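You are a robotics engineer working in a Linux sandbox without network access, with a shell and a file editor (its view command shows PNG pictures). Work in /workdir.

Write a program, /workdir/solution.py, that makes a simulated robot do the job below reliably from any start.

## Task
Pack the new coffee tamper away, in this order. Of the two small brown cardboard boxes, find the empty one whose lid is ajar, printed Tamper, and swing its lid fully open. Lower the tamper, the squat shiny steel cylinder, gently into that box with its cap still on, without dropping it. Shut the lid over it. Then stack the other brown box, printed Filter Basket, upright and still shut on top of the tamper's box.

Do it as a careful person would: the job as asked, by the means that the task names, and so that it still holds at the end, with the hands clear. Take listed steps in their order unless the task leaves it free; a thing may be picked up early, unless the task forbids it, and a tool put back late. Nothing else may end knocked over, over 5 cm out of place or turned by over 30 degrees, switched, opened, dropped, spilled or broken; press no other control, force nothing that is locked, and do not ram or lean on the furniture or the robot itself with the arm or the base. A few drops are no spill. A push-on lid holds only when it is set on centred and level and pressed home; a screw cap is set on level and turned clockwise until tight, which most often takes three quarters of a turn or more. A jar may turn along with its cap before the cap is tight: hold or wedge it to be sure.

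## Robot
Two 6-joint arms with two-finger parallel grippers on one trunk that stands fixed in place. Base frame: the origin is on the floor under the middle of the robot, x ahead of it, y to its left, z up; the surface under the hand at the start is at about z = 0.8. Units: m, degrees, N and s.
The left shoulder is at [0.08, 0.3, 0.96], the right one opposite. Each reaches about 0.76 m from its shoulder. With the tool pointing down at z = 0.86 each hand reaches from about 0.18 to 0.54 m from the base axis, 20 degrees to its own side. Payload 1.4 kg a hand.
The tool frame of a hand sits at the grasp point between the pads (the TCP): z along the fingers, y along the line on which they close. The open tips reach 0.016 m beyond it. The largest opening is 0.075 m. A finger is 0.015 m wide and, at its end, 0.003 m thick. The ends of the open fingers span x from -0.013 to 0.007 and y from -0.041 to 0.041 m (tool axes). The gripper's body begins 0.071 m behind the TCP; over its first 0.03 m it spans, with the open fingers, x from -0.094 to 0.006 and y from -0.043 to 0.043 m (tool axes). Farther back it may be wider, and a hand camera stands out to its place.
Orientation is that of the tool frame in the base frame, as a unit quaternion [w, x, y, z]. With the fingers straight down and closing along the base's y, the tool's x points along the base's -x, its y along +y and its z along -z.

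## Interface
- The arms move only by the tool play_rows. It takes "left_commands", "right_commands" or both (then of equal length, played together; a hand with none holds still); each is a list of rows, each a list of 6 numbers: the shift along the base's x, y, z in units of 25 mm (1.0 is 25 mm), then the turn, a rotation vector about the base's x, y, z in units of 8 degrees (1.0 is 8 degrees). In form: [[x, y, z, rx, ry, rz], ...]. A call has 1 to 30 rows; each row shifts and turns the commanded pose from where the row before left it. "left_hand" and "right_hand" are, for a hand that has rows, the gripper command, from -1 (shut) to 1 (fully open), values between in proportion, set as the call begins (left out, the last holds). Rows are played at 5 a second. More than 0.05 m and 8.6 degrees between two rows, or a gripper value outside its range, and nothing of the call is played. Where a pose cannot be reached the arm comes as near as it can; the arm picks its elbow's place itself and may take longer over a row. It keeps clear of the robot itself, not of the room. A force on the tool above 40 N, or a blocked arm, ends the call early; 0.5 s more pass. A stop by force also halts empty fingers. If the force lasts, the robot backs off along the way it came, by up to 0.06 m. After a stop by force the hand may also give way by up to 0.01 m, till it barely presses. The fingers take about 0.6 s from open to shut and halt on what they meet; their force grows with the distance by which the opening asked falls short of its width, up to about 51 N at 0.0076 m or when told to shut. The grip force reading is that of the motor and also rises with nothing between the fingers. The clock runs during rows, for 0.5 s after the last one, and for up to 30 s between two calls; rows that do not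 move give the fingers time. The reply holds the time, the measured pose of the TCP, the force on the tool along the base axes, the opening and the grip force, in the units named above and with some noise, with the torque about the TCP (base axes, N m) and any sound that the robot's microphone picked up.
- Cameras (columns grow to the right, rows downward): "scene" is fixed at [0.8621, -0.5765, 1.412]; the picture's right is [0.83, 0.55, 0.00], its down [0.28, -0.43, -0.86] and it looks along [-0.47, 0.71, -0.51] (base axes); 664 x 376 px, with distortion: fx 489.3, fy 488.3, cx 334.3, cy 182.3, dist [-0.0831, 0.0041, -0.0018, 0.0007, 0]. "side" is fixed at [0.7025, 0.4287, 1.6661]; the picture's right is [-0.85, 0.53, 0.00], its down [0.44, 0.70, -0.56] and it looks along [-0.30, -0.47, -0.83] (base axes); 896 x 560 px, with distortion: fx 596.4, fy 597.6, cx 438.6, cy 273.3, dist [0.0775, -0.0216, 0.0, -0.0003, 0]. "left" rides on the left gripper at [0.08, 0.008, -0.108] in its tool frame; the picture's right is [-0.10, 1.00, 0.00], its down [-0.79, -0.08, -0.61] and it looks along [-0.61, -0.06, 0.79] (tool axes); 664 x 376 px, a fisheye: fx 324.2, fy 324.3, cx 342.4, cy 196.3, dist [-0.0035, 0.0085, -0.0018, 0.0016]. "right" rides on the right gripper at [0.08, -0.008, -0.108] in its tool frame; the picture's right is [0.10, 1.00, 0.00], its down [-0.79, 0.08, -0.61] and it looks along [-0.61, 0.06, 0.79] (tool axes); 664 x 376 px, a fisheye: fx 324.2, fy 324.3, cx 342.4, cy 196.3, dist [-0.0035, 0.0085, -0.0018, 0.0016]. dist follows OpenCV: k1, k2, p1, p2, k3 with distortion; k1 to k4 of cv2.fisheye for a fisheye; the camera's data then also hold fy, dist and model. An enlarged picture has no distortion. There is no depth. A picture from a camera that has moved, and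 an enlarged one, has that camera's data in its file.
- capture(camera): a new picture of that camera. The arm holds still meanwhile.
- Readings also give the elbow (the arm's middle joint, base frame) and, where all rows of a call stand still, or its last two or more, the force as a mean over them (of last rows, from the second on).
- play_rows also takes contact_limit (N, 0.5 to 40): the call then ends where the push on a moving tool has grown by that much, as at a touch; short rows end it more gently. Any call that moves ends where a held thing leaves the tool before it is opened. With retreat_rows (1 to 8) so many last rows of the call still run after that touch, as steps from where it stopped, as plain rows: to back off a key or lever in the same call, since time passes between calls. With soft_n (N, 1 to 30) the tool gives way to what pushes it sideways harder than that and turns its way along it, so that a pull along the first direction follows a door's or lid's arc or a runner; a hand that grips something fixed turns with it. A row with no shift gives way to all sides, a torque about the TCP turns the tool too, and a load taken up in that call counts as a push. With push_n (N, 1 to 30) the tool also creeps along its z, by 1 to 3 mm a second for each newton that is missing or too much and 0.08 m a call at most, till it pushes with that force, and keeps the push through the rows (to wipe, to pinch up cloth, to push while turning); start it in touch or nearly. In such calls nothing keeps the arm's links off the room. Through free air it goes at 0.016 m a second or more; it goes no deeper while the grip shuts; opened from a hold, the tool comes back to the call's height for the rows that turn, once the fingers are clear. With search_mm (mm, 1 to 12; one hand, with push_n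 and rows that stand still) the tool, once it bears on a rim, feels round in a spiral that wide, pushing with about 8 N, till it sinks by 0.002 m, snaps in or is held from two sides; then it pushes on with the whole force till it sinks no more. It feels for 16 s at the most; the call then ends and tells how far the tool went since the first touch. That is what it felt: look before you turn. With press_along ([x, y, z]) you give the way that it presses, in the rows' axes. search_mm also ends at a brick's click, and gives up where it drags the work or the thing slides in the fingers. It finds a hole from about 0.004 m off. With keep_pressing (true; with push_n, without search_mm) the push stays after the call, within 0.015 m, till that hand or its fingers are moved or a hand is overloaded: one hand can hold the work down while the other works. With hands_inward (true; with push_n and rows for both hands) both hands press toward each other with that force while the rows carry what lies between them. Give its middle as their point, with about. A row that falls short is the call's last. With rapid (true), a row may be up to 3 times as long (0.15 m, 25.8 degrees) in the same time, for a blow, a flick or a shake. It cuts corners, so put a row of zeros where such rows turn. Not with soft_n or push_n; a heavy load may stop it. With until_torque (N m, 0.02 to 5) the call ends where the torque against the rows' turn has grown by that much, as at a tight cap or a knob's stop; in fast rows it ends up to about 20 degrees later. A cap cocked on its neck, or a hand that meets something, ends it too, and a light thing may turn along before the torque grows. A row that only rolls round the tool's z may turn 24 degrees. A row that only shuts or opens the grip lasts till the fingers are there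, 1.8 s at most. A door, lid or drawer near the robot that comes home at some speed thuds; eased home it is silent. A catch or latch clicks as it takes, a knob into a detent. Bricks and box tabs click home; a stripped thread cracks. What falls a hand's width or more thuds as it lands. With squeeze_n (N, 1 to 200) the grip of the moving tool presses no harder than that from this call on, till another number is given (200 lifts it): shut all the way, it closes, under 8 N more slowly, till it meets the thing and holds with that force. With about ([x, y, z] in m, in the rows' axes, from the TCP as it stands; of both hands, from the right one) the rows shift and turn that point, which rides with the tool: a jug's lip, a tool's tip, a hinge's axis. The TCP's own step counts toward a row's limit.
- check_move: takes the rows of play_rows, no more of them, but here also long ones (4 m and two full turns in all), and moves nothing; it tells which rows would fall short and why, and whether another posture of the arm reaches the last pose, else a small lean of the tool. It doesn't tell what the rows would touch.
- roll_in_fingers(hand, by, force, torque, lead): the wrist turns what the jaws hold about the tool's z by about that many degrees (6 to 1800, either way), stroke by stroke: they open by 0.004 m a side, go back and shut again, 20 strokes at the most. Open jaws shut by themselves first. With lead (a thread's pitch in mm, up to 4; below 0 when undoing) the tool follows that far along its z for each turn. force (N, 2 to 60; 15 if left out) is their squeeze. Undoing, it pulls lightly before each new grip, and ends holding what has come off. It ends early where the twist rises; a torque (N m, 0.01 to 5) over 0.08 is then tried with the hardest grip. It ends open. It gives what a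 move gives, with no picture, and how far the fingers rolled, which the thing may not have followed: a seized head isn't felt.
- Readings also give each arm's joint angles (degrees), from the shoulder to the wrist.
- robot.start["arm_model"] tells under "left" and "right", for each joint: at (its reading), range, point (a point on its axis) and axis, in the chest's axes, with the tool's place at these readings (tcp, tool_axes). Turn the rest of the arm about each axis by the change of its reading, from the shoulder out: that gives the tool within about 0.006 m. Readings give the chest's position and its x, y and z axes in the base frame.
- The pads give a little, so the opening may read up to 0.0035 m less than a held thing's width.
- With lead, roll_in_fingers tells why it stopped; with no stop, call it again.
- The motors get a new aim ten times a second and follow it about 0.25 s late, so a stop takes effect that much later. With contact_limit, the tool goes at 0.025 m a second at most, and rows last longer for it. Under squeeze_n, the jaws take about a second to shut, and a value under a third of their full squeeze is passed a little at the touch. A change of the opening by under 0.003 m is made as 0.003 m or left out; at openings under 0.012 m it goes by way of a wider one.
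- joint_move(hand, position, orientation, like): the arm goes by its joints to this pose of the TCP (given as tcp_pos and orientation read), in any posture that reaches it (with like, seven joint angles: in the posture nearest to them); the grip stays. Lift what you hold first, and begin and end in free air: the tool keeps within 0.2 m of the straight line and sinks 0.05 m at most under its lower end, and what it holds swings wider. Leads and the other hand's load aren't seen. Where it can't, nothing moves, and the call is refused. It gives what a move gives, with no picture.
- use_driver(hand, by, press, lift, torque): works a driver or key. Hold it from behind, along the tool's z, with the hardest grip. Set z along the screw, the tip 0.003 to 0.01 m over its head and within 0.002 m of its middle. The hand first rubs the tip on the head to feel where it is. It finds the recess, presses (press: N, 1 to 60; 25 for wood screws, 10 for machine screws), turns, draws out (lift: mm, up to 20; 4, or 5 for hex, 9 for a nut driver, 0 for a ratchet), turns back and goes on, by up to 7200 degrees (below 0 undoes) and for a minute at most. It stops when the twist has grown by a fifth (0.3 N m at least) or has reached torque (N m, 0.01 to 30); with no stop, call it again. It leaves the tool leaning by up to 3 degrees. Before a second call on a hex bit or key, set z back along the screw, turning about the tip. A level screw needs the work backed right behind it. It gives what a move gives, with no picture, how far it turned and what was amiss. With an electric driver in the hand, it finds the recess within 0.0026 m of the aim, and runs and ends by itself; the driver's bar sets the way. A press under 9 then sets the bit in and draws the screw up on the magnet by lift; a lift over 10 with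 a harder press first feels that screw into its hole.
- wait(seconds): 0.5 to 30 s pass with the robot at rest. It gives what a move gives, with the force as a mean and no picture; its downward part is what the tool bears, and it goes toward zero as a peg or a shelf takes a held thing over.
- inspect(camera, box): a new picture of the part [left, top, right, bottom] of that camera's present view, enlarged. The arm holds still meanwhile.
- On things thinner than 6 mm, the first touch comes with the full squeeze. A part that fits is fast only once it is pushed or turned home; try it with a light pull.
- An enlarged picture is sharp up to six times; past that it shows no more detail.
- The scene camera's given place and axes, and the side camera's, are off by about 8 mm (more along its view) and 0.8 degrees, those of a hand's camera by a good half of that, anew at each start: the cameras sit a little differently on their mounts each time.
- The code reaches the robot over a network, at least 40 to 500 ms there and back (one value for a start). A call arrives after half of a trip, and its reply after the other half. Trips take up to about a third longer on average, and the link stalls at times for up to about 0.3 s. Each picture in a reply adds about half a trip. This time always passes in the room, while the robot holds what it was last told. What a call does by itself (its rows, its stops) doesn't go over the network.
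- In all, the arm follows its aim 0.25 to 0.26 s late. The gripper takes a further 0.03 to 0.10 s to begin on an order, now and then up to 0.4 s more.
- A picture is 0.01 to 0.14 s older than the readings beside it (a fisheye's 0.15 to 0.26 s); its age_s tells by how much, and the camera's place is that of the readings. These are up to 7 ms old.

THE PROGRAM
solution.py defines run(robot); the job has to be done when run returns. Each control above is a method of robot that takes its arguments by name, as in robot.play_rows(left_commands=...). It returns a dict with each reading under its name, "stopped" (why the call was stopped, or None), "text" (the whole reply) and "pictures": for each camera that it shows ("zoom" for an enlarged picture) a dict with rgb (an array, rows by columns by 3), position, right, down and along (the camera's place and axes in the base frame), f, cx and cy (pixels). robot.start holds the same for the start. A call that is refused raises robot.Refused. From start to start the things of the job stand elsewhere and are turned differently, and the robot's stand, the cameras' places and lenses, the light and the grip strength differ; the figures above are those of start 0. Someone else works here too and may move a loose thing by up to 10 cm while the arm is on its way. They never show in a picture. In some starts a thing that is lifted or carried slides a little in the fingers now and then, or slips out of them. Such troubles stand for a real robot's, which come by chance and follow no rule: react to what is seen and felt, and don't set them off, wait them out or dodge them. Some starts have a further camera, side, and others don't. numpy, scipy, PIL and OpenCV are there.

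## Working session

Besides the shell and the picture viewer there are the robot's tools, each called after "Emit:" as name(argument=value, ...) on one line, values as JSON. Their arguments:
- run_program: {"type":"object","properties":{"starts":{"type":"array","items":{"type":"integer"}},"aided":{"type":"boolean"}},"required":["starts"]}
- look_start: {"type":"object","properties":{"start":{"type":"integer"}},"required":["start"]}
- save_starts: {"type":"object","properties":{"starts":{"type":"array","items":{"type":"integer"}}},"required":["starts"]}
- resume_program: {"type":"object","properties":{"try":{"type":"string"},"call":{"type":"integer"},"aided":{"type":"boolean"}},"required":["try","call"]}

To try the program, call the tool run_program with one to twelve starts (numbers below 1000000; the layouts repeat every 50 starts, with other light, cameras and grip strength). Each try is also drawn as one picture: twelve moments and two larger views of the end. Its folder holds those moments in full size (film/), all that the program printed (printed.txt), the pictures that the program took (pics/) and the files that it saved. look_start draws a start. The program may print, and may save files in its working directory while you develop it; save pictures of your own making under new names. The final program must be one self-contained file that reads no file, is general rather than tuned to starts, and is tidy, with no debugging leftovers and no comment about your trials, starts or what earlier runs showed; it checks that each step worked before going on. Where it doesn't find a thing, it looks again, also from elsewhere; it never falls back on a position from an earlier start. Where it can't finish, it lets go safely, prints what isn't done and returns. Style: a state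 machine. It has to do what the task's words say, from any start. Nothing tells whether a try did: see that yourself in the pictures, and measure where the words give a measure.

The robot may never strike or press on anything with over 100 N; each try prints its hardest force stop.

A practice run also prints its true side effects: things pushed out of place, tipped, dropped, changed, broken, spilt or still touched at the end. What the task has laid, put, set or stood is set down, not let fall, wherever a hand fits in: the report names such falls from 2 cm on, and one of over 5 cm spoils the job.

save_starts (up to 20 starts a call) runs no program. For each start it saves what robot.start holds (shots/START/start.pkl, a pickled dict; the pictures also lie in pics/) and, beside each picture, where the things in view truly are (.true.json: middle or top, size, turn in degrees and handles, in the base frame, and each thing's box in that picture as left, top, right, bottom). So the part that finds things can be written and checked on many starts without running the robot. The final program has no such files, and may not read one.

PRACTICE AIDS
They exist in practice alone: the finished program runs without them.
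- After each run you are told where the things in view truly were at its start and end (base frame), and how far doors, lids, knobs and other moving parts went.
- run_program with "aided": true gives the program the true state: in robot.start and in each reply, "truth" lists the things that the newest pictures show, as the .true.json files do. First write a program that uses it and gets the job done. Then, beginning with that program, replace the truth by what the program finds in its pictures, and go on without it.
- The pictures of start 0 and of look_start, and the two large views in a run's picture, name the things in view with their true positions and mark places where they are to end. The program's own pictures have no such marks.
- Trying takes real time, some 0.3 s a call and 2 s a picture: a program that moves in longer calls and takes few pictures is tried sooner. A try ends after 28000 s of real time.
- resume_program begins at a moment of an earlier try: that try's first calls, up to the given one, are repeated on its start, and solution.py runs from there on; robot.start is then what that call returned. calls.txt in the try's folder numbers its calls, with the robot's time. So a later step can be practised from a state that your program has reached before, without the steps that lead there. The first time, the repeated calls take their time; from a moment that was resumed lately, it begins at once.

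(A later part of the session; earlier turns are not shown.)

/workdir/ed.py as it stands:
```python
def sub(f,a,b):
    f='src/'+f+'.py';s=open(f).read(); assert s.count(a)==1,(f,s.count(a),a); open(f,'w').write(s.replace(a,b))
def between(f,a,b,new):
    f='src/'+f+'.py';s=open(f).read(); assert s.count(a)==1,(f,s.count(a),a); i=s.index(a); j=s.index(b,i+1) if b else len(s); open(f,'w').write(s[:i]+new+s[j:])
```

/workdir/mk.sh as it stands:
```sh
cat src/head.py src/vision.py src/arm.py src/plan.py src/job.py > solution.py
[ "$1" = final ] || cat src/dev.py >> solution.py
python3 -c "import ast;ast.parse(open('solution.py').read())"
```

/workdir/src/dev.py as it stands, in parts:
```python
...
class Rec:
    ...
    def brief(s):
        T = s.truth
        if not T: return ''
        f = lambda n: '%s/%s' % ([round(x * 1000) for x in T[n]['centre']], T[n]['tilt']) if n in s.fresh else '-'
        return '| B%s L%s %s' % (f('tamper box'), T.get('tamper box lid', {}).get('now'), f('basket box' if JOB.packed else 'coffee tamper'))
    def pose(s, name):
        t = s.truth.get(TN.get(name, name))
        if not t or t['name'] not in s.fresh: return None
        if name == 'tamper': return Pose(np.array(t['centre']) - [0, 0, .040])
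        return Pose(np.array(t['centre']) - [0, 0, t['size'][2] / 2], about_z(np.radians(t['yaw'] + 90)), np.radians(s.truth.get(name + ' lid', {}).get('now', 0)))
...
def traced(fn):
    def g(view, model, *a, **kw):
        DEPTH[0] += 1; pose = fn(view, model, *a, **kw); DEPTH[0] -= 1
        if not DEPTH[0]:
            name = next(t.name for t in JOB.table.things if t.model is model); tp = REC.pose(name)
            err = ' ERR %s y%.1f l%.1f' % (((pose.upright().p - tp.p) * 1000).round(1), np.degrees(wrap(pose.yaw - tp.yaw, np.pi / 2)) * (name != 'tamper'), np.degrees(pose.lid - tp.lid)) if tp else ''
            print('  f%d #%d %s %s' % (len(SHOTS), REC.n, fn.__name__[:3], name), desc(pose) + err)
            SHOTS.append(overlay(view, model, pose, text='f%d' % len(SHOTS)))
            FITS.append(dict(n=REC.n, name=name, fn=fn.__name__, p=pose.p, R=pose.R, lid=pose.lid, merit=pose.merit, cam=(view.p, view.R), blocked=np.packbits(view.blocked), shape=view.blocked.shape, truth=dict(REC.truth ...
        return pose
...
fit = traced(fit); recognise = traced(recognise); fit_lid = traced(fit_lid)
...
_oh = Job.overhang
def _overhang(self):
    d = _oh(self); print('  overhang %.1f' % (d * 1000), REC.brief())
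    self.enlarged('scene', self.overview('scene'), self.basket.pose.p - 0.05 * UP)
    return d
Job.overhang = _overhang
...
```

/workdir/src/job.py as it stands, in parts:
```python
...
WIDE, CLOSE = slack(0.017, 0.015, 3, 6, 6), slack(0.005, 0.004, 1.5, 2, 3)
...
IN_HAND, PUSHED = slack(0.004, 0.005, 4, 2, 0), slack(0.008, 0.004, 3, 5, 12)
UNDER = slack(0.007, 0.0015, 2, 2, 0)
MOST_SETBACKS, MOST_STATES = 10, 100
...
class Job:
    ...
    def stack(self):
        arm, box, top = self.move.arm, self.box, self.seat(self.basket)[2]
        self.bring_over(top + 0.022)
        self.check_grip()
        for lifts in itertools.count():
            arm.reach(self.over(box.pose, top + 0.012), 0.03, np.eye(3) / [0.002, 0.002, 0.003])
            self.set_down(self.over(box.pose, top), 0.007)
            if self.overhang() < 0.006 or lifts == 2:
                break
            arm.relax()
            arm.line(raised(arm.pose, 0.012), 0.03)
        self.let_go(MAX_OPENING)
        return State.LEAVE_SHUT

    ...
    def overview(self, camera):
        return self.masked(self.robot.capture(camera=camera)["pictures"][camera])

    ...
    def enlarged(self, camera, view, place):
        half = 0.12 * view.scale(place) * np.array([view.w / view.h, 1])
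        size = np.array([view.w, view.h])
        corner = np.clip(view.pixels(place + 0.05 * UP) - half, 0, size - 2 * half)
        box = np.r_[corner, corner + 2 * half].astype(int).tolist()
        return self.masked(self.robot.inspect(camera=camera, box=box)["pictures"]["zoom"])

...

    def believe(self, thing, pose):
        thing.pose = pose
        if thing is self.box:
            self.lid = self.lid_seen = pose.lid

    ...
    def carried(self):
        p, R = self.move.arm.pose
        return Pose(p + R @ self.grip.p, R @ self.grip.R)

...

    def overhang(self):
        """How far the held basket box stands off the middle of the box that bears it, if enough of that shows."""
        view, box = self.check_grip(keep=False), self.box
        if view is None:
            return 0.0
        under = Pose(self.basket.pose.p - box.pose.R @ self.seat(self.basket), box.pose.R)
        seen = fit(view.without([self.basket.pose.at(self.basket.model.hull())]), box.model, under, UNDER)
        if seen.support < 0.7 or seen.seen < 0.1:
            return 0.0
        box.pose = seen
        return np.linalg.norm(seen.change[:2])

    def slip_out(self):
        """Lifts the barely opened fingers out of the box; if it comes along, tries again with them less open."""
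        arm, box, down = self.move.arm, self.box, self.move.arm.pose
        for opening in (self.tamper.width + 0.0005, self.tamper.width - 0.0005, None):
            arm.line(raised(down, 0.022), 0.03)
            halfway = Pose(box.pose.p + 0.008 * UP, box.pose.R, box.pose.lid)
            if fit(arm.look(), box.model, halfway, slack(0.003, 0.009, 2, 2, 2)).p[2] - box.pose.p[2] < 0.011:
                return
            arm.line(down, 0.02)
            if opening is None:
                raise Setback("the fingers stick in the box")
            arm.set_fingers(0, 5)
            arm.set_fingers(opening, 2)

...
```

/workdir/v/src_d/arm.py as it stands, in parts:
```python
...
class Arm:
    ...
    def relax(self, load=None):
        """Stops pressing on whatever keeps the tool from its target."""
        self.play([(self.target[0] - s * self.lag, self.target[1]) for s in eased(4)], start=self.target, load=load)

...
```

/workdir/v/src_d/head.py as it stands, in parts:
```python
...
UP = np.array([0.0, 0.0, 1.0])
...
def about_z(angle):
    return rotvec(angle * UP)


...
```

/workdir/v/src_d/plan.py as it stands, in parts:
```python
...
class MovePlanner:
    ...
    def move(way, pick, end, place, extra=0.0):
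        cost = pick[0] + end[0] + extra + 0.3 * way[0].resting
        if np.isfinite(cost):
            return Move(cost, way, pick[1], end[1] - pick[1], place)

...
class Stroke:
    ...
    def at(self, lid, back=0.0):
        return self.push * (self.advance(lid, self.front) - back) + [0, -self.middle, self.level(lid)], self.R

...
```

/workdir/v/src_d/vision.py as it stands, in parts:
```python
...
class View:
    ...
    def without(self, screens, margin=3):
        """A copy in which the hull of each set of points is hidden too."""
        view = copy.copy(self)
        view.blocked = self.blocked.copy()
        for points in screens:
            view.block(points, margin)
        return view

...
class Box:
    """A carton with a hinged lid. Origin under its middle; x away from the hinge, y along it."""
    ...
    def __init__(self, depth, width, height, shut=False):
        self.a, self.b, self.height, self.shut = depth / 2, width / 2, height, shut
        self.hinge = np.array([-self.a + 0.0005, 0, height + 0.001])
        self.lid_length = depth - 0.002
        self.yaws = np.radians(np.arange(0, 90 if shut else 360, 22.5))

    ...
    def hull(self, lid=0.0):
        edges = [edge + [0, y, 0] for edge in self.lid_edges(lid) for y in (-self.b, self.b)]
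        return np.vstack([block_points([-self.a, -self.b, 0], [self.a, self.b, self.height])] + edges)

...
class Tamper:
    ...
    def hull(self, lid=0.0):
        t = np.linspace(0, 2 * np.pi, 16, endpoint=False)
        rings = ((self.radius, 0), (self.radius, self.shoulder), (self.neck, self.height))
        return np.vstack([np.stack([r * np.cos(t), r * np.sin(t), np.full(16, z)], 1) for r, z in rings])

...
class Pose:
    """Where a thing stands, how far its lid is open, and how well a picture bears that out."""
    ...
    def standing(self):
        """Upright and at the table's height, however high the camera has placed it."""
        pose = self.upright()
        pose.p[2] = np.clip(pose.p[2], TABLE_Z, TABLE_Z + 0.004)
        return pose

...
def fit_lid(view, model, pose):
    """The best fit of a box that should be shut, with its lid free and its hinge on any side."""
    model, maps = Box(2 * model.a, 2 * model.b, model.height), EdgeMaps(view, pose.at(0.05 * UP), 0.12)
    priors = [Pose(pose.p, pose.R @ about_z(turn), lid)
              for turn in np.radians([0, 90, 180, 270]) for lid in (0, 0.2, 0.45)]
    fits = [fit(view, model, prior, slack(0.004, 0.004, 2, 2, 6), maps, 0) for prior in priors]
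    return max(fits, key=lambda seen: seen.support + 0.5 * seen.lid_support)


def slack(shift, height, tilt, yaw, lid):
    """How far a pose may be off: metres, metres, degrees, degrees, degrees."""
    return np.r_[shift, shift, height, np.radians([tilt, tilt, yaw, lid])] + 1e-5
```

View /workdir/v/m.png

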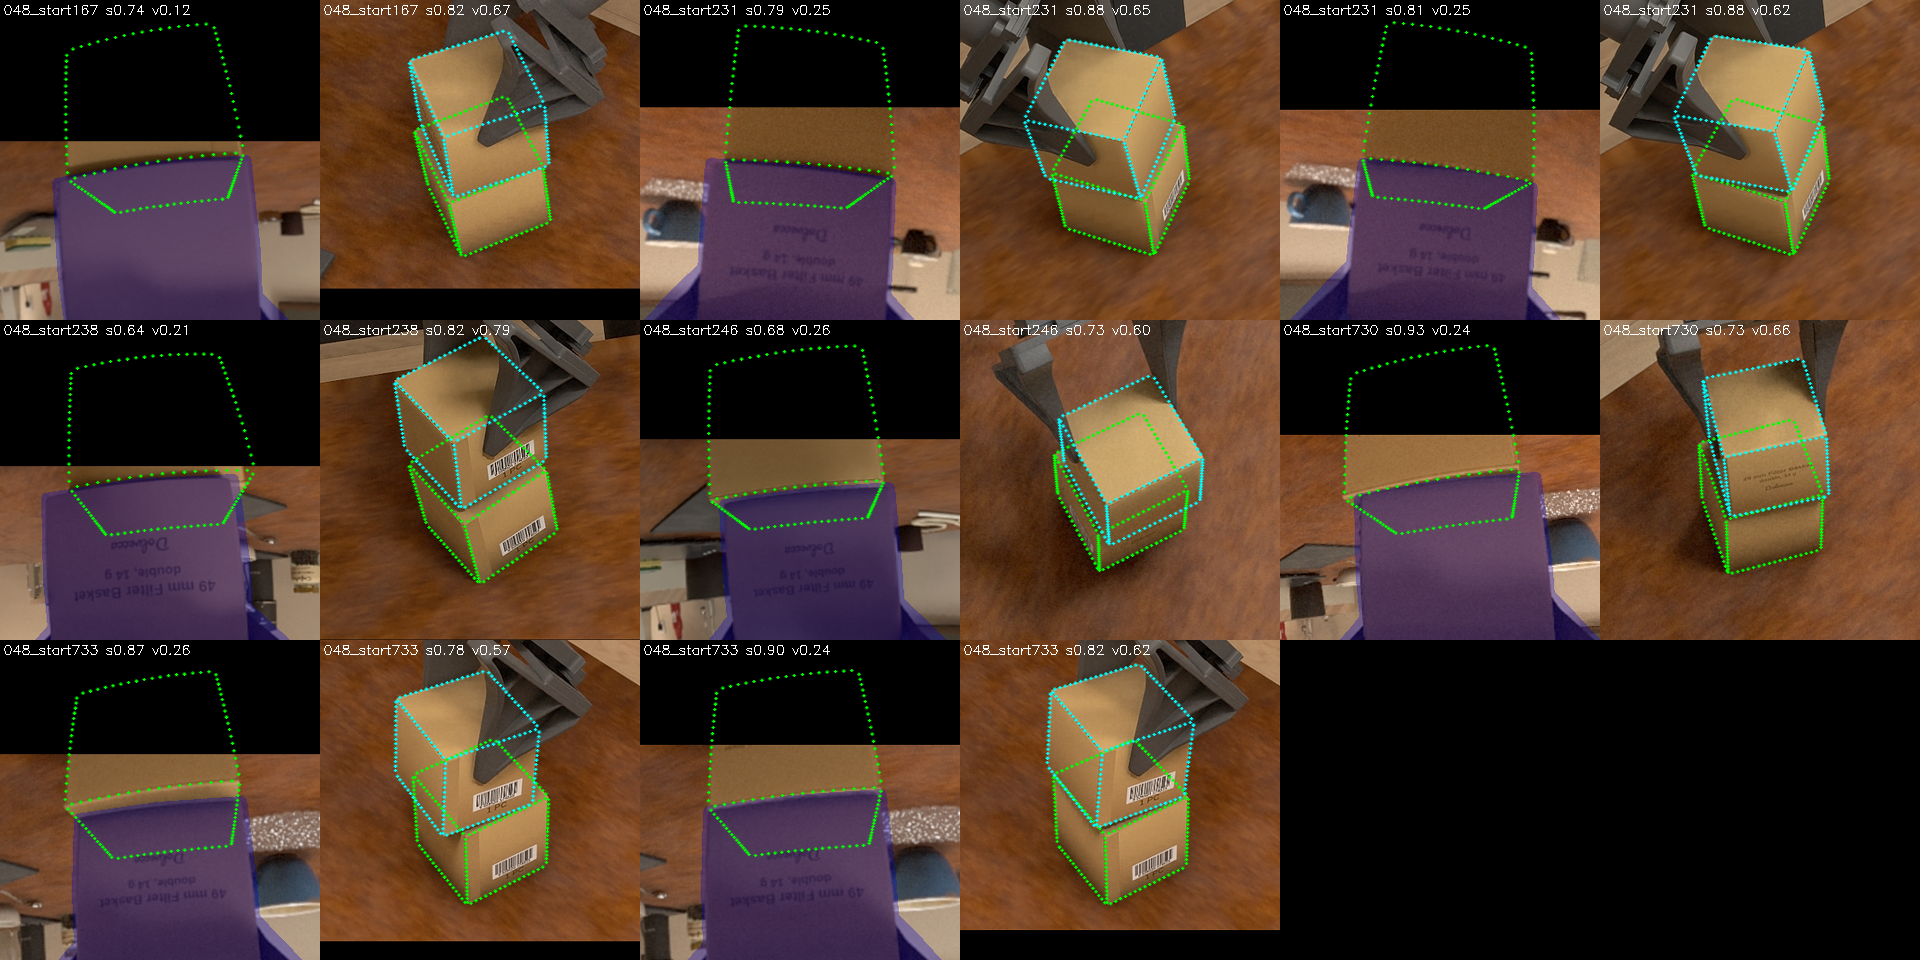

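```bash
cd /workdir; python3 - <<'E'
from ed import sub, between
between('job','    def overhang(self):','    def slip_out(self):','')
sub('job','''        arm, box, top = self.move.arm, self.box, self.seat(self.basket)[2]
''','''        """Sets the basket box down and, before letting go, sets it anew while it stands off the middle."""
        arm, box, top = self.move.arm, self.box, self.seat(self.basket)[2]
''')
sub('job','''            if self.overhang() < 0.006 or lifts == 2:
                break
            arm.relax()
''','''            overhang = self.overhang()
            if overhang is None or np.linalg.norm(overhang) < 0.006 or lifts == 2:
                break
            box.pose.p = box.pose.p - (overhang + arm.lag) * [1, 1, 0]
            arm.relax()
''')
sub('job','''    def believe(self, thing, pose):''','''    def overhang(self):
        """From the middle of the tamper box's top to that of the held basket box's foot, which stands on it, by the
        first fixed camera that shows both; None if none does."""
        box, seat = self.box.pose.standing(), self.seat(self.basket)
        above, below = self.basket.model, Box(*self.box.model.size, shut=True)
        for camera in reversed(self.cameras):
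            view = self.enlarged(camera, self.overview(camera), box.p + 0.02 * UP)
            upper = fit(view, above, Pose(box.p + seat, about_z(self.carried().yaw)), WIDE)
            lower = fit(view.without([upper.at(above.hull())]), below, Pose(upper.p - seat, box.R), UNDER)
            if min(upper.merit, lower.merit) > Box.trust:
                return (upper.p - lower.at(seat)) * [1, 1, 0]

    def believe(self, thing, pose):''')
sub('job','UNDER = slack(0.007, 0.0015, 2, 2, 0)','UNDER = slack(0.008, 0.0015, 1.5, 4, 0)')
sub('vision','''        self.a, self.b, self.height, self.shut = depth / 2, width / 2, height, shut
''','''        self.size, self.shut = (depth, width, height), shut
        self.a, self.b, self.height = depth / 2, width / 2, height
''')
sub('vision','Box(2 * model.a, 2 * model.b, model.height)','Box(*model.size)')
sub('dev','if t.model is model)','if t.model.height == model.height)')
sub('dev','''    d = _oh(self); print('  overhang %.1f' % (d * 1000), REC.brief())
    self.enlarged('scene', self.overview('scene'), self.basket.pose.p - 0.05 * UP)
''','''    d = _oh(self); print('  overhang', None if d is None else (d * 1000).round(1), REC.brief())
''')
E
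sh mk.sh; grep -n "def overhang" -A14 src/job.py; sed -n '/def stack/,/def leave_shut/p' src/job.py
```

```text
394:    def overhang(self):
395-        """From the middle of the tamper box's top to that of the held basket box's foot, which stands on it, by the
396-        first fixed camera that shows both; None if none does."""
397-        box, seat = self.box.pose.standing(), self.seat(self.basket)
398-        above, below = self.basket.model, Box(*self.box.model.size, shut=True)
399-        for camera in reversed(self.cameras):
400-            view = self.enlarged(camera, self.overview(camera), box.p + 0.02 * UP)
401-            upper = fit(view, above, Pose(box.p + seat, about_z(self.carried().yaw)), WIDE)
402-            lower = fit(view.without([upper.at(above.hull())]), below, Pose(upper.p - seat, box.R), UNDER)
403-            if min(upper.merit, lower.merit) > Box.trust:
404-                return (upper.p - lower.at(seat)) * [1, 1, 0]
405-
406-    def believe(self, thing, pose):
407-        thing.pose = pose
408-        if thing is self.box:
    def stacked(self):
        if not (self.box.pose and self.basket.pose) or self.grip:
            return False
        offset = self.box.pose.local(self.basket.pose.p)
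        return np.linalg.norm(offset[:2]) < 0.018 and offset[2] > self.box.model.height / 2

    def next_step(self):
        if not self.packed:
            return State.PICK if self.box.pose.lid > LID_OPEN else State.OPEN_LID
        if self.stacked:
            return State.CHECK
        return State.PICK if self.box.pose.lid < LID_SHUT else State.SHUT_LID

    def seat(self, thing):
        """Where a thing belongs, in the frame of the tamper's box."""
        return self.box.model.seat(thing is self.tamper)

    # ---- states

    def prepare(self):
        for arm in self.arms:
            arm.line(raised(arm.pose, 0.085), opening=MAX_OPENING, hold=3)
            arm.calibrate()
            self.park(arm)
            if arm.mount_support < 0.5:
                arm.calibrate()
        return State.SURVEY

    def survey(self):
        """Finds the things with the fixed cameras and, where those don't show them, with the hands' cameras."""
        before = {thing: thing.pose for thing in self.table.things}
        for thing in self.wanted:
            thing.pose = None
        views = []
        for view, enlarge in self.overviews():
            views.append(view)
            self.find(view, enlarge, before)
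        if not self.grip:
            self.table.forget()
        for view in views:
            self.table.carve(view, 0.45 if view.fisheye else 2.0)
        missing = self.missing()
        self.lost = bool(missing)
        for thing in missing:
            thing.pose = before[thing]
        if missing and self.grip and self.box.pose:
            return self.replan(direct=False)
        if missing:
            raise Setback("can't find the " + " or the ".join(thing.name for thing in missing))
        return self.replan() if self.grip else self.next_step()

    def open_lid(self):
        self.watch(self.swing_lid(True), self.box, PUSHED)
        if self.lid < LID_OPEN:
            raise Setback("the lid is not fully open")
        return self.next_step()

    def shut_lid(self):
        """An open box's rim looks much like a shut lid, so the tamper must not show either. That can be told only
        from above: from the side, its top looks like the lid's edges."""
        arm, box = self.swing_lid(False), self.box
        view = arm.look()
        self.watch(arm, box, PUSHED, view)
        seen = box.pose
        self.believe(box, Pose(seen.p, seen.R, LID_STOP))
        from_above = unit(seen.local(view.p) - box.model.height * UP)[2] > 0.15
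        if from_above and self.seated(view, self.tamper):
            raise Setback("the tamper still shows")
        self.believe(box, seen)
        if self.lid > LID_SHUT:
            raise Setback("the lid is not quite shut")
        return self.next_step()

    def pick(self):
        thing = self.cargo
        move = self.close_in(thing, self.plan_move)
        if not move and thing is self.basket:
            return State.NUDGE
        if not move:
            raise Setback("no arm can get at the tamper")
        self.move = move
        move.arm.set_fingers(0, thing.force)
        if not self.fingers_hold():
            raise Setback(f"the fingers missed the {thing.name}")
        self.watch(move.arm, thing, CLOSE)
        self.origin = thing.pose
        self.note_grip()
        return self.delivery()

    def nudge(self):
        """Turns the basket box where it stands so far off that the fingers can only take it face on."""
        thing = self.basket
        nudge = self.close_in(thing, lambda: plan_nudge(self.table, self.arms, thing))
        if not nudge:
            raise Setback("no arm can get at the basket box")
        arm, start = nudge.arm, nudge.arm.pose
        arm.line(thing.pose.tool(nudge.end), 0.015)
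        arm.line(start, 0.04)
        arm.line(drawn_back(start, FAR))
        thing.pose = thing.pose.moved(np.r_[0, 0, 0, nudge.turn * UP, 0])
        self.watch(arm, thing, slack(0.015, 0.005, 2, 12, 0))
        return State.PICK

    def set_aside(self):
        """Stands the thing on a free place of the table, to be taken anew from there."""
        arm, place = self.move.arm, self.move.place
        self.travel(arm, self.over(place, 0.03))
        self.check_grip()
        self.set_down(self.over(place, 0.0), 0.018)
        self.let_go(MAX_OPENING)
        if self.cargo is self.basket:
            return State.LEAVE_SHUT
        arm.line(drawn_back(arm.pose, FAR))
        self.watch(arm, self.tamper, WIDE)
        return self.next_step()

    def lower_in(self):
        arm, tamper, box = self.move.arm, self.tamper, self.box
        rim = box.model.height
        self.bring_over(rim + 0.02)
        self.enter_box()
        self.set_down(self.over(box.pose, self.seat(tamper)[2]), 0.007)
        self.let_go(tamper.width + RELEASE)
        self.slip_out()
        arm.line(drawn_back(arm.pose, NEAR), opening=MAX_OPENING)
        view = arm.look()
        tamper.pose = None
        self.watch(arm, box, CLOSE, view)
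        self.find_seated(view, tamper)
        if not self.packed:
            raise Setback("the tamper doesn't show in its box")
        return self.next_step()

    def stack(self):
        """Sets the basket box down and, before letting go, sets it anew while it stands off the middle."""
        arm, box, top = self.move.arm, self.box, self.seat(self.basket)[2]
        self.bring_over(top + 0.022)
        self.check_grip()
        for lifts in itertools.count():
            arm.reach(self.over(box.pose, top + 0.012), 0.03, np.eye(3) / [0.002, 0.002, 0.003])
            self.set_down(self.over(box.pose, top), 0.007)
            overhang = self.overhang()
            if overhang is None or np.linalg.norm(overhang) < 0.006 or lifts == 2:
                break
            box.pose.p = box.pose.p - (overhang + arm.lag) * [1, 1, 0]
            arm.relax()
            arm.line(raised(arm.pose, 0.012), 0.03)
        self.let_go(MAX_OPENING)
        return State.LEAVE_SHUT

    def leave_shut(self):
```

Emit:
run_program(starts=[788,796,759,780,783,798,767,770], aided=true)

```text
start 788: the program ran to its end; ended at 302 s after 187 calls; force stops 0; side effects: none; picture: runs/049_start788/film.png
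truly, at the start (base frame, m): tamper box lid middle [0.382, -0.195, 0.894], turned to 44.3 degrees (shut 0.0, open 150.0); coffee tamper middle [0.651, 0.008, 0.845], turned -70.0 degrees; tamper box middle [0.385, -0.2, 0.834], turned -150.0 degrees; basket box middle [0.561, 0.205, 0.832], turned -103.0 degrees; basket box lid middle [0.565, 0.204, 0.864], turned to -0.0 degrees (shut 0.0, open 150.0); tamping mat middle [0.56, -0.38, 0.803], turned -86.0 degrees; espresso cup middle [0.525, 0.46, 0.828], turned 180.0 degrees; espresso cup middle [0.54, 0.55, 0.828], turned 110.0 degrees; milk pitcher middle [0.651, 0.435, 0.847], turned 60.0 degrees; teaspoon middle [0.715, -0.41, 0.807], turned -10.0 degrees; kitchen scale middle [0.58, -0.61, 0.809], turned -90.0 degrees; bubble wrap middle [0.644, 0.031, 0.803], its own corners [[0.595, 0.128, 0.809], [0.597, -0.067, 0.809], [0.703, -0.07, 0.803], [0.695, 0.129, 0.803]], 100% lying open; kitchen scale tare button middle [0.494, -0.665, 0.819], slid to -0.0 (shut 0.0, open 0.002); tamper cap middle [0.651, 0.008, 0.818], turned -70.0 degrees; sugar bowl middle [0.74, -0.495, 0.82], turned -90.0 degrees; brew lever middle [0.597, 0.67, 1.048], turned to -0.0 degrees (shut 0.0, open 62.0)
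truly, at the end (base frame, m): tamper box lid middle [0.387, -0.202, 0.868], turned to -0.0 degrees (shut 0.0, open 150.0); tamper box middle [0.385, -0.198, 0.834], turned -151.0 degrees; basket box middle [0.377, -0.19, 0.901], turned -161.0 degrees; basket box lid middle [0.379, -0.194, 0.933], turned to -0.0 degrees (shut 0.0, open 150.0); espresso cup middle [0.525, 0.46, 0.828], turned 180.0 degrees; espresso cup middle [0.54, 0.55, 0.828], turned 110.0 degrees; tamping mat middle [0.56, -0.38, 0.803], turned -86.0 degrees; kitchen scale tare button middle [0.494, -0.665, 0.819], slid to -0.0 (shut 0.0, open 0.002); kitchen scale middle [0.58, -0.61, 0.809], turned -90.0 degrees
truly, parts that move: tamper box lid turns from 0 (shut) to 150 (open) degrees: 44.3 at the start, -0 to 150 on the way, -0 at the end; basket box lid turns from 0 (shut) to 150 (open) degrees: -0 at the start, -0 to -0 on the way, -0 at the end; kitchen scale tare button slides from 0 (shut) to 2 (open) mm: -0 at the start, -0 to -0 on the way, -0 at the end; brew lever turns from 0 (shut) to 62 (open) degrees: -0 at the start, -0 to -0 on the way, -0 at the end

start 796: the program ran to its end; ended at 432 s after 228 calls; force stops 0; side effects: none; picture: runs/049_start796/film.png
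truly, at the start (base frame, m): tamper box lid middle [0.446, -0.187, 0.894], turned to 44.3 degrees (shut 0.0, open 150.0); coffee tamper middle [0.701, 0.008, 0.845], turned -70.0 degrees; tamper box middle [0.442, -0.184, 0.834], turned 54.0 degrees; basket box middle [0.774, 0.251, 0.832], turned -95.0 degrees; tamping mat middle [0.61, -0.38, 0.803], turned -86.0 degrees; espresso cup middle [0.575, 0.46, 0.828], turned 180.0 degrees; espresso cup middle [0.59, 0.55, 0.828], turned 110.0 degrees; milk pitcher middle [0.701, 0.435, 0.847], turned 60.0 degrees; basket box lid middle [0.778, 0.251, 0.864], turned to -0.0 degrees (shut 0.0, open 150.0); kitchen scale middle [0.63, -0.61, 0.809], turned -90.0 degrees; kitchen scale tare button middle [0.544, -0.665, 0.819], slid to -0.0 (shut 0.0, open 0.002); bubble wrap middle [0.694, 0.031, 0.803], its own corners [[0.645, 0.128, 0.809], [0.647, -0.067, 0.809], [0.753, -0.07, 0.803], [0.745, 0.129, 0.803]], 100% lying open; teaspoon middle [0.765, -0.41, 0.807], turned -10.0 degrees; tamper cap middle [0.701, 0.008, 0.818], turned -70.0 degrees; sugar bowl middle [0.79, -0.495, 0.82], turned -90.0 degrees
truly, at the end (base frame, m): tamper box lid middle [0.443, -0.183, 0.868], turned to -0.0 degrees (shut 0.0, open 150.0); tamper box middle [0.447, -0.186, 0.834], turned 52.0 degrees; basket box middle [0.445, -0.189, 0.901], turned -128.0 degrees; basket box lid middle [0.448, -0.192, 0.934], turned to -0.0 degrees (shut 0.0, open 150.0); espresso cup middle [0.575, 0.46, 0.828], turned 180.0 degrees; espresso cup middle [0.59, 0.55, 0.828], turned 110.0 degrees; tamping mat middle [0.61, -0.38, 0.803], turned -86.0 degrees
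truly, parts that move: tamper box lid turns from 0 (shut) to 150 (open) degrees: 44.3 at the start, -0 to 150 on the way, -0 at the end; basket box lid turns from 0 (shut) to 150 (open) degrees: -0 at the start, -0 to 0.3 on the way, -0 at the end; kitchen scale tare button slides from 0 (shut) to 2 (open) mm: -0 at the start, -0 to -0 on the way, -0 at the end; steam wand turns from 0 (shut) to 55 (open) degrees: -0 at the start, -0 to -0 on the way, -0 at the end; steam knob turns from 0 (shut) to 120 (open) degrees: 0 at the start, 0 to 0 on the way, 0 at the end

start 759: the program ran to its end; ended at 455 s after 266 calls; force stops 0; side effects: none; picture: runs/049_start759/film.png
truly, at the start (base frame, m): tamper box lid middle [0.508, -0.208, 0.894], turned to 44.3 degrees (shut 0.0, open 150.0); coffee tamper middle [0.701, 0.008, 0.845], turned -70.0 degrees; tamper box middle [0.507, -0.203, 0.834], turned 7.0 degrees; basket box middle [0.705, 0.203, 0.832], turned 16.0 degrees; tamping mat middle [0.61, -0.38, 0.803], turned -86.0 degrees; espresso cup middle [0.575, 0.46, 0.828], turned 180.0 degrees; espresso cup middle [0.59, 0.55, 0.828], turned 110.0 degrees; basket box lid middle [0.704, 0.207, 0.864], turned to -0.0 degrees (shut 0.0, open 150.0); milk pitcher middle [0.701, 0.435, 0.847], turned 60.0 degrees; kitchen scale middle [0.63, -0.61, 0.809], turned -90.0 degrees; kitchen scale tare button middle [0.544, -0.665, 0.819], slid to -0.0 (shut 0.0, open 0.002); bubble wrap middle [0.694, 0.031, 0.803], its own corners [[0.645, 0.128, 0.809], [0.647, -0.067, 0.809], [0.753, -0.07, 0.803], [0.745, 0.129, 0.803]], 100% lying open; teaspoon middle [0.765, -0.41, 0.807], turned -10.0 degrees; tamper cap middle [0.701, 0.008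, 0.818], turned -70.0 degrees; sugar bowl middle [0.79, -0.495, 0.82], turned -90.0 degrees
truly, at the end (base frame, m): tamper box lid middle [0.554, -0.208, 0.868], turned to -0.0 degrees (shut 0.0, open 150.0); tamper box middle [0.554, -0.213, 0.834], turned 2.0 degrees; basket box middle [0.565, -0.213, 0.901], turned -88.0 degrees; espresso cup middle [0.575, 0.46, 0.828], turned 180.0 degrees; basket box lid middle [0.569, -0.213, 0.934], turned to -0.0 degrees (shut 0.0, open 150.0); espresso cup middle [0.59, 0.55, 0.828], turned 110.0 degrees; tamping mat middle [0.61, -0.38, 0.803], turned -86.0 degrees; kitchen scale tare button middle [0.544, -0.665, 0.819], slid to -0.0 (shut 0.0, open 0.002)
truly, parts that move: tamper box lid turns from 0 (shut) to 150 (open) degrees: 44.3 at the start, -0 to 150 on the way, -0 at the end; basket box lid turns from 0 (shut) to 150 (open) degrees: -0 at the start, -0 to -0 on the way, -0 at the end; kitchen scale tare button slides from 0 (shut) to 2 (open) mm: -0 at the start, -0 to -0 on the way, -0 at the end; steam wand turns from 0 (shut) to 55 (open) degrees: -0 at the start, -0 to -0 on the way, -0 at the end

start 780: the program ran to its end; ended at 472 s after 240 calls; force stops 0; side effects: none; picture: runs/049_start780/film.png
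truly, at the start (base frame, m): tamper box lid middle [0.435, 0.006, 0.894], turned to 44.3 degrees (shut 0.0, open 150.0); coffee tamper middle [0.701, 0.058, 0.845], turned -70.0 degrees; tamper box middle [0.44, 0.003, 0.834], turned -120.0 degrees; basket box middle [0.666, 0.346, 0.832], turned 63.0 degrees; tamping mat middle [0.61, -0.33, 0.803], turned -86.0 degrees; basket box lid middle [0.662, 0.348, 0.864], turned to -0.0 degrees (shut 0.0, open 150.0); espresso cup middle [0.575, 0.51, 0.828], turned 180.0 degrees; kitchen scale tare button middle [0.544, -0.615, 0.819], slid to -0.0 (shut 0.0, open 0.002); espresso cup middle [0.59, 0.6, 0.828], turned 110.0 degrees; kitchen scale middle [0.63, -0.56, 0.809], turned -90.0 degrees; milk pitcher middle [0.701, 0.485, 0.847], turned 60.0 degrees; bubble wrap middle [0.694, 0.081, 0.803], its own corners [[0.645, 0.178, 0.809], [0.647, -0.017, 0.809], [0.753, -0.02, 0.803], [0.745, 0.179, 0.803]], 100% lying open; tamper cap middle [0.701, 0.058, 0.818], turned -70.0 degrees; teaspoon middle [0.765, -0.36, 0.807], turned -10.0 degrees; sugar bowl middle [0.79, -0.445, 0.82], turned -90.0 degrees
truly, at the end (base frame, m): tamper box lid middle [0.446, 0.0, 0.868], turned to -0.0 degrees (shut 0.0, open 150.0); tamper box middle [0.442, 0.002, 0.834], turned -118.0 degrees; basket box middle [0.447, 0.006, 0.901], turned 59.0 degrees; espresso cup middle [0.575, 0.51, 0.828], turned 180.0 degrees; tamping mat middle [0.61, -0.33, 0.803], turned -86.0 degrees; espresso cup middle [0.59, 0.6, 0.828], turned 110.0 degrees; basket box lid middle [0.443, 0.008, 0.934], turned to -0.0 degrees (shut 0.0, open 150.0)
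truly, parts that move: tamper box lid turns from 0 (shut) to 150 (open) degrees: 44.3 at the start, -0 to 150 on the way, -0 at the end; basket box lid turns from 0 (shut) to 150 (open) degrees: -0 at the start, -0 to 0.1 on the way, -0 at the end; kitchen scale tare button slides from 0 (shut) to 2 (open) mm: -0 at the start, -0 to -0 on the way, -0 at the end; brew lever turns from 0 (shut) to 62 (open) degrees: -0 at the start, -0 to -0 on the way, -0 at the end; steam wand turns from 0 (shut) to 55 (open) degrees: -0 at the start, -0 to -0 on the way, -0 at the end; piston rod slides from 0 (shut) to 36 (open) mm: -0 at the start, -0 to -0 on the way, -0 at the end

start 783: the program ran to its end; ended at 318 s after 183 calls; force stops 0; side effects: none; picture: runs/049_start783/film.png
truly, at the start (base frame, m): tamper box lid middle [0.479, -0.041, 0.894], turned to 44.3 degrees (shut 0.0, open 150.0); coffee tamper middle [0.701, 0.008, 0.845], turned -70.0 degrees; tamper box middle [0.484, -0.042, 0.834], turned -104.0 degrees; basket box middle [0.577, 0.195, 0.832], turned -84.0 degrees; basket box lid middle [0.581, 0.195, 0.864], turned to -0.0 degrees (shut 0.0, open 150.0); tamping mat middle [0.61, -0.38, 0.803], turned -86.0 degrees; espresso cup middle [0.575, 0.46, 0.828], turned 180.0 degrees; espresso cup middle [0.59, 0.55, 0.828], turned 110.0 degrees; milk pitcher middle [0.701, 0.435, 0.847], turned 60.0 degrees; kitchen scale middle [0.63, -0.61, 0.809], turned -90.0 degrees; kitchen scale tare button middle [0.544, -0.665, 0.819], slid to -0.0 (shut 0.0, open 0.002); bubble wrap middle [0.694, 0.031, 0.803], its own corners [[0.645, 0.128, 0.809], [0.647, -0.067, 0.809], [0.753, -0.07, 0.803], [0.745, 0.129, 0.803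]], 100% lying open; teaspoon middle [0.765, -0.41, 0.807], turned -10.0 degrees; tamper cap middle [0.701, 0.008, 0.818], turned -70.0 degrees; sugar bowl middle [0.79, -0.495, 0.82], turned -90.0 degrees
truly, at the end (base frame, m): tamper box lid middle [0.488, -0.044, 0.868], turned to -0.0 degrees (shut 0.0, open 150.0); tamper box middle [0.483, -0.043, 0.834], turned -100.0 degrees; basket box middle [0.482, -0.037, 0.901], turned -101.0 degrees; espresso cup middle [0.575, 0.46, 0.828], turned 180.0 degrees; espresso cup middle [0.59, 0.55, 0.828], turned 110.0 degrees; tamping mat middle [0.61, -0.38, 0.803], turned -86.0 degrees; kitchen scale tare button middle [0.544, -0.665, 0.819], slid to -0.0 (shut 0.0, open 0.002)
truly, parts that move: tamper box lid turns from 0 (shut) to 150 (open) degrees: 44.3 at the start, -0 to 150 on the way, -0 at the end; basket box lid turns from 0 (shut) to 150 (open) degrees: -0 at the start, -0 to -0 on the way, -0 at the end; kitchen scale tare button slides from 0 (shut) to 2 (open) mm: -0 at the start, -0 to -0 on the way, -0 at the end; brew lever turns from 0 (shut) to 62 (open) degrees: -0 at the start, -0 to -0 on the way, -0 at the end

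start 798: the program ran to its end; ended at 354 s after 177 calls; force stops 0; side effects: none; picture: runs/049_start798/film.png
truly, at the start (base frame, m): tamper box lid middle [0.449, -0.097, 0.894], turned to 44.3 degrees (shut 0.0, open 150.0); coffee tamper middle [0.751, 0.058, 0.845], turned -70.0 degrees; tamper box middle [0.452, -0.093, 0.834], turned -35.0 degrees; basket box middle [0.637, 0.32, 0.832], turned -6.0 degrees; basket box lid middle [0.637, 0.324, 0.864], turned to -0.0 degrees (shut 0.0, open 150.0); tamping mat middle [0.66, -0.33, 0.803], turned -86.0 degrees; espresso cup middle [0.625, 0.51, 0.828], turned 180.0 degrees; kitchen scale tare button middle [0.594, -0.615, 0.819], slid to -0.0 (shut 0.0, open 0.002); espresso cup middle [0.64, 0.6, 0.828], turned 110.0 degrees; kitchen scale middle [0.68, -0.56, 0.809], turned -90.0 degrees; milk pitcher middle [0.751, 0.485, 0.847], turned 60.0 degrees; bubble wrap middle [0.744, 0.081, 0.803], its own corners [[0.695, 0.178, 0.809], [0.697, -0.017, 0.809], [0.803, -0.02, 0.803], [0.795, 0.179, 0.803]], 100% lying open; tamper cap middle [0.751, 0.058, 0.818], turned -70.0 degrees
truly, at the end (base frame, m): tamper box lid middle [0.455, -0.092, 0.868], turned to -0.0 degrees (shut 0.0, open 150.0); tamper box middle [0.453, -0.095, 0.834], turned -37.0 degrees; basket box middle [0.451, -0.094, 0.901], turned -40.0 degrees; basket box lid middle [0.454, -0.091, 0.934], turned to -0.0 degrees (shut 0.0, open 150.0); right table drawer middle [0.524, -0.4, 0.707], slid to 0.0 (shut 0.0, open 0.28); espresso cup middle [0.625, 0.51, 0.828], turned 180.0 degrees; kitchen scale tare button middle [0.594, -0.615, 0.819], slid to -0.0 (shut 0.0, open 0.002)
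truly, parts that move: tamper box lid turns from 0 (shut) to 150 (open) degrees: 44.3 at the start, -0 to 150 on the way, -0 at the end; basket box lid turns from 0 (shut) to 150 (open) degrees: -0 at the start, -0 to -0 on the way, -0 at the end; kitchen scale tare button slides from 0 (shut) to 2 (open) mm: -0 at the start, -0 to -0 on the way, -0 at the end; right table drawer slides from 0 (shut) to 280 (open) mm: 0 at the start, 0 to 0 on the way, 0 at the end; brew lever turns from 0 (shut) to 62 (open) degrees: -0 at the start, -0 to -0 on the way, -0 at the end; steam wand turns from 0 (shut) to 55 (open) degrees: -0 at the start, -0 to -0 on the way, -0 at the end

start 767: the program ran to its end; ended at 373 s after 217 calls; force stops 0; side effects: none; picture: runs/049_start767/film.png
truly, at the start (base frame, m): tamper box lid middle [0.447, -0.219, 0.894], turned to 44.3 degrees (shut 0.0, open 150.0); coffee tamper middle [0.701, 0.008, 0.845], turned -70.0 degrees; tamper box middle [0.45, -0.215, 0.834], turned -37.0 degrees; basket box middle [0.758, 0.267, 0.832], turned 96.0 degrees; tamping mat middle [0.61, -0.38, 0.803], turned -86.0 degrees; espresso cup middle [0.575, 0.46, 0.828], turned 180.0 degrees; espresso cup middle [0.59, 0.55, 0.828], turned 110.0 degrees; milk pitcher middle [0.701, 0.435, 0.847], turned 60.0 degrees; basket box lid middle [0.754, 0.267, 0.864], turned to -0.0 degrees (shut 0.0, open 150.0); kitchen scale middle [0.63, -0.61, 0.809], turned -90.0 degrees; kitchen scale tare button middle [0.544, -0.665, 0.819], slid to -0.0 (shut 0.0, open 0.002); bubble wrap middle [0.694, 0.031, 0.803], its own corners [[0.645, 0.128, 0.809], [0.647, -0.067, 0.809], [0.753, -0.07, 0.803], [0.745, 0.129, 0.803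]], 100% lying open; teaspoon middle [0.765, -0.41, 0.807], turned -10.0 degrees; tamper cap middle [0.701, 0.008, 0.818], turned -70.0 degrees; sugar bowl middle [0.79, -0.495, 0.82], turned -90.0 degrees
truly, at the end (base frame, m): tamper box lid middle [0.39, -0.198, 0.868], turned to -0.0 degrees (shut 0.0, open 150.0); tamper box middle [0.387, -0.202, 0.834], turned -34.0 degrees; basket box middle [0.385, -0.203, 0.901], turned 54.0 degrees; basket box lid middle [0.381, -0.201, 0.934], turned to -0.0 degrees (shut 0.0, open 150.0); espresso cup middle [0.575, 0.46, 0.828], turned 180.0 degrees; espresso cup middle [0.59, 0.55, 0.828], turned 110.0 degrees; tamping mat middle [0.61, -0.38, 0.803], turned -86.0 degrees
truly, parts that move: tamper box lid turns from 0 (shut) to 150 (open) degrees: 44.3 at the start, -0 to 150 on the way, -0 at the end; basket box lid turns from 0 (shut) to 150 (open) degrees: -0 at the start, -0 to -0 on the way, -0 at the end; kitchen scale tare button slides from 0 (shut) to 2 (open) mm: -0 at the start, -0 to -0 on the way, -0 at the end; steam wand turns from 0 (shut) to 55 (open) degrees: -0 at the start, -0 to -0 on the way, -0 at the end; steam knob turns from 0 (shut) to 120 (open) degrees: 0 at the start, 0 to 0 on the way, 0 at the end

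start 770: the program ran to its end; ended at 322 s after 176 calls; force stops 0; side effects: none; picture: runs/049_start770/film.png
truly, at the start (base frame, m): tamper box lid middle [0.387, -0.093, 0.894], turned to 44.3 degrees (shut 0.0, open 150.0); coffee tamper middle [0.701, 0.008, 0.845], turned -70.0 degrees; tamper box middle [0.388, -0.088, 0.834], turned -7.0 degrees; basket box middle [0.659, 0.231, 0.832], turned 4.0 degrees; tamping mat middle [0.61, -0.38, 0.803], turned -86.0 degrees; espresso cup middle [0.575, 0.46, 0.828], turned 180.0 degrees; basket box lid middle [0.659, 0.235, 0.864], turned to -0.0 degrees (shut 0.0, open 150.0); espresso cup middle [0.59, 0.55, 0.828], turned 110.0 degrees; milk pitcher middle [0.701, 0.435, 0.847], turned 60.0 degrees; kitchen scale middle [0.63, -0.61, 0.809], turned -90.0 degrees; kitchen scale tare button middle [0.544, -0.665, 0.819], slid to -0.0 (shut 0.0, open 0.002); bubble wrap middle [0.694, 0.031, 0.803], its own corners [[0.645, 0.128, 0.809], [0.647, -0.067, 0.809], [0.753, -0.07, 0.803], [0.745, 0.129, 0.803]], 100% lying open; teaspoon middle [0.765, -0.41, 0.807], turned -10.0 degrees; tamper cap middle [0.701, 0.008, 0.818], turned -70.0 degrees; sugar bowl middle [0.79, -0.495, 0.82], turned -90.0 degrees
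truly, at the end (base frame, m): tamper box lid middle [0.388, -0.083, 0.868], turned to -0.0 degrees (shut 0.0, open 150.0); tamper box middle [0.388, -0.088, 0.834], turned -6.0 degrees; basket box middle [0.384, -0.086, 0.901], turned -9.0 degrees; basket box lid middle [0.385, -0.082, 0.934], turned to -0.0 degrees (shut 0.0, open 150.0); espresso cup middle [0.575, 0.46, 0.828], turned 180.0 degrees; espresso cup middle [0.59, 0.55, 0.828], turned 110.0 degrees; tamping mat middle [0.61, -0.38, 0.803], turned -86.0 degrees; kitchen scale tare button middle [0.544, -0.665, 0.819], slid to -0.0 (shut 0.0, open 0.002)
truly, parts that move: tamper box lid turns from 0 (shut) to 150 (open) degrees: 44.3 at the start, -0 to 150 on the way, -0 at the end; basket box lid turns from 0 (shut) to 150 (open) degrees: -0 at the start, -0 to -0 on the way, -0 at the end; kitchen scale tare button slides from 0 (shut) to 2 (open) mm: -0 at the start, -0 to -0 on the way, -0 at the end; steam wand turns from 0 (shut) to 55 (open) degrees: -0 at the start, -0 to -0 on the way, -0 at the end
```

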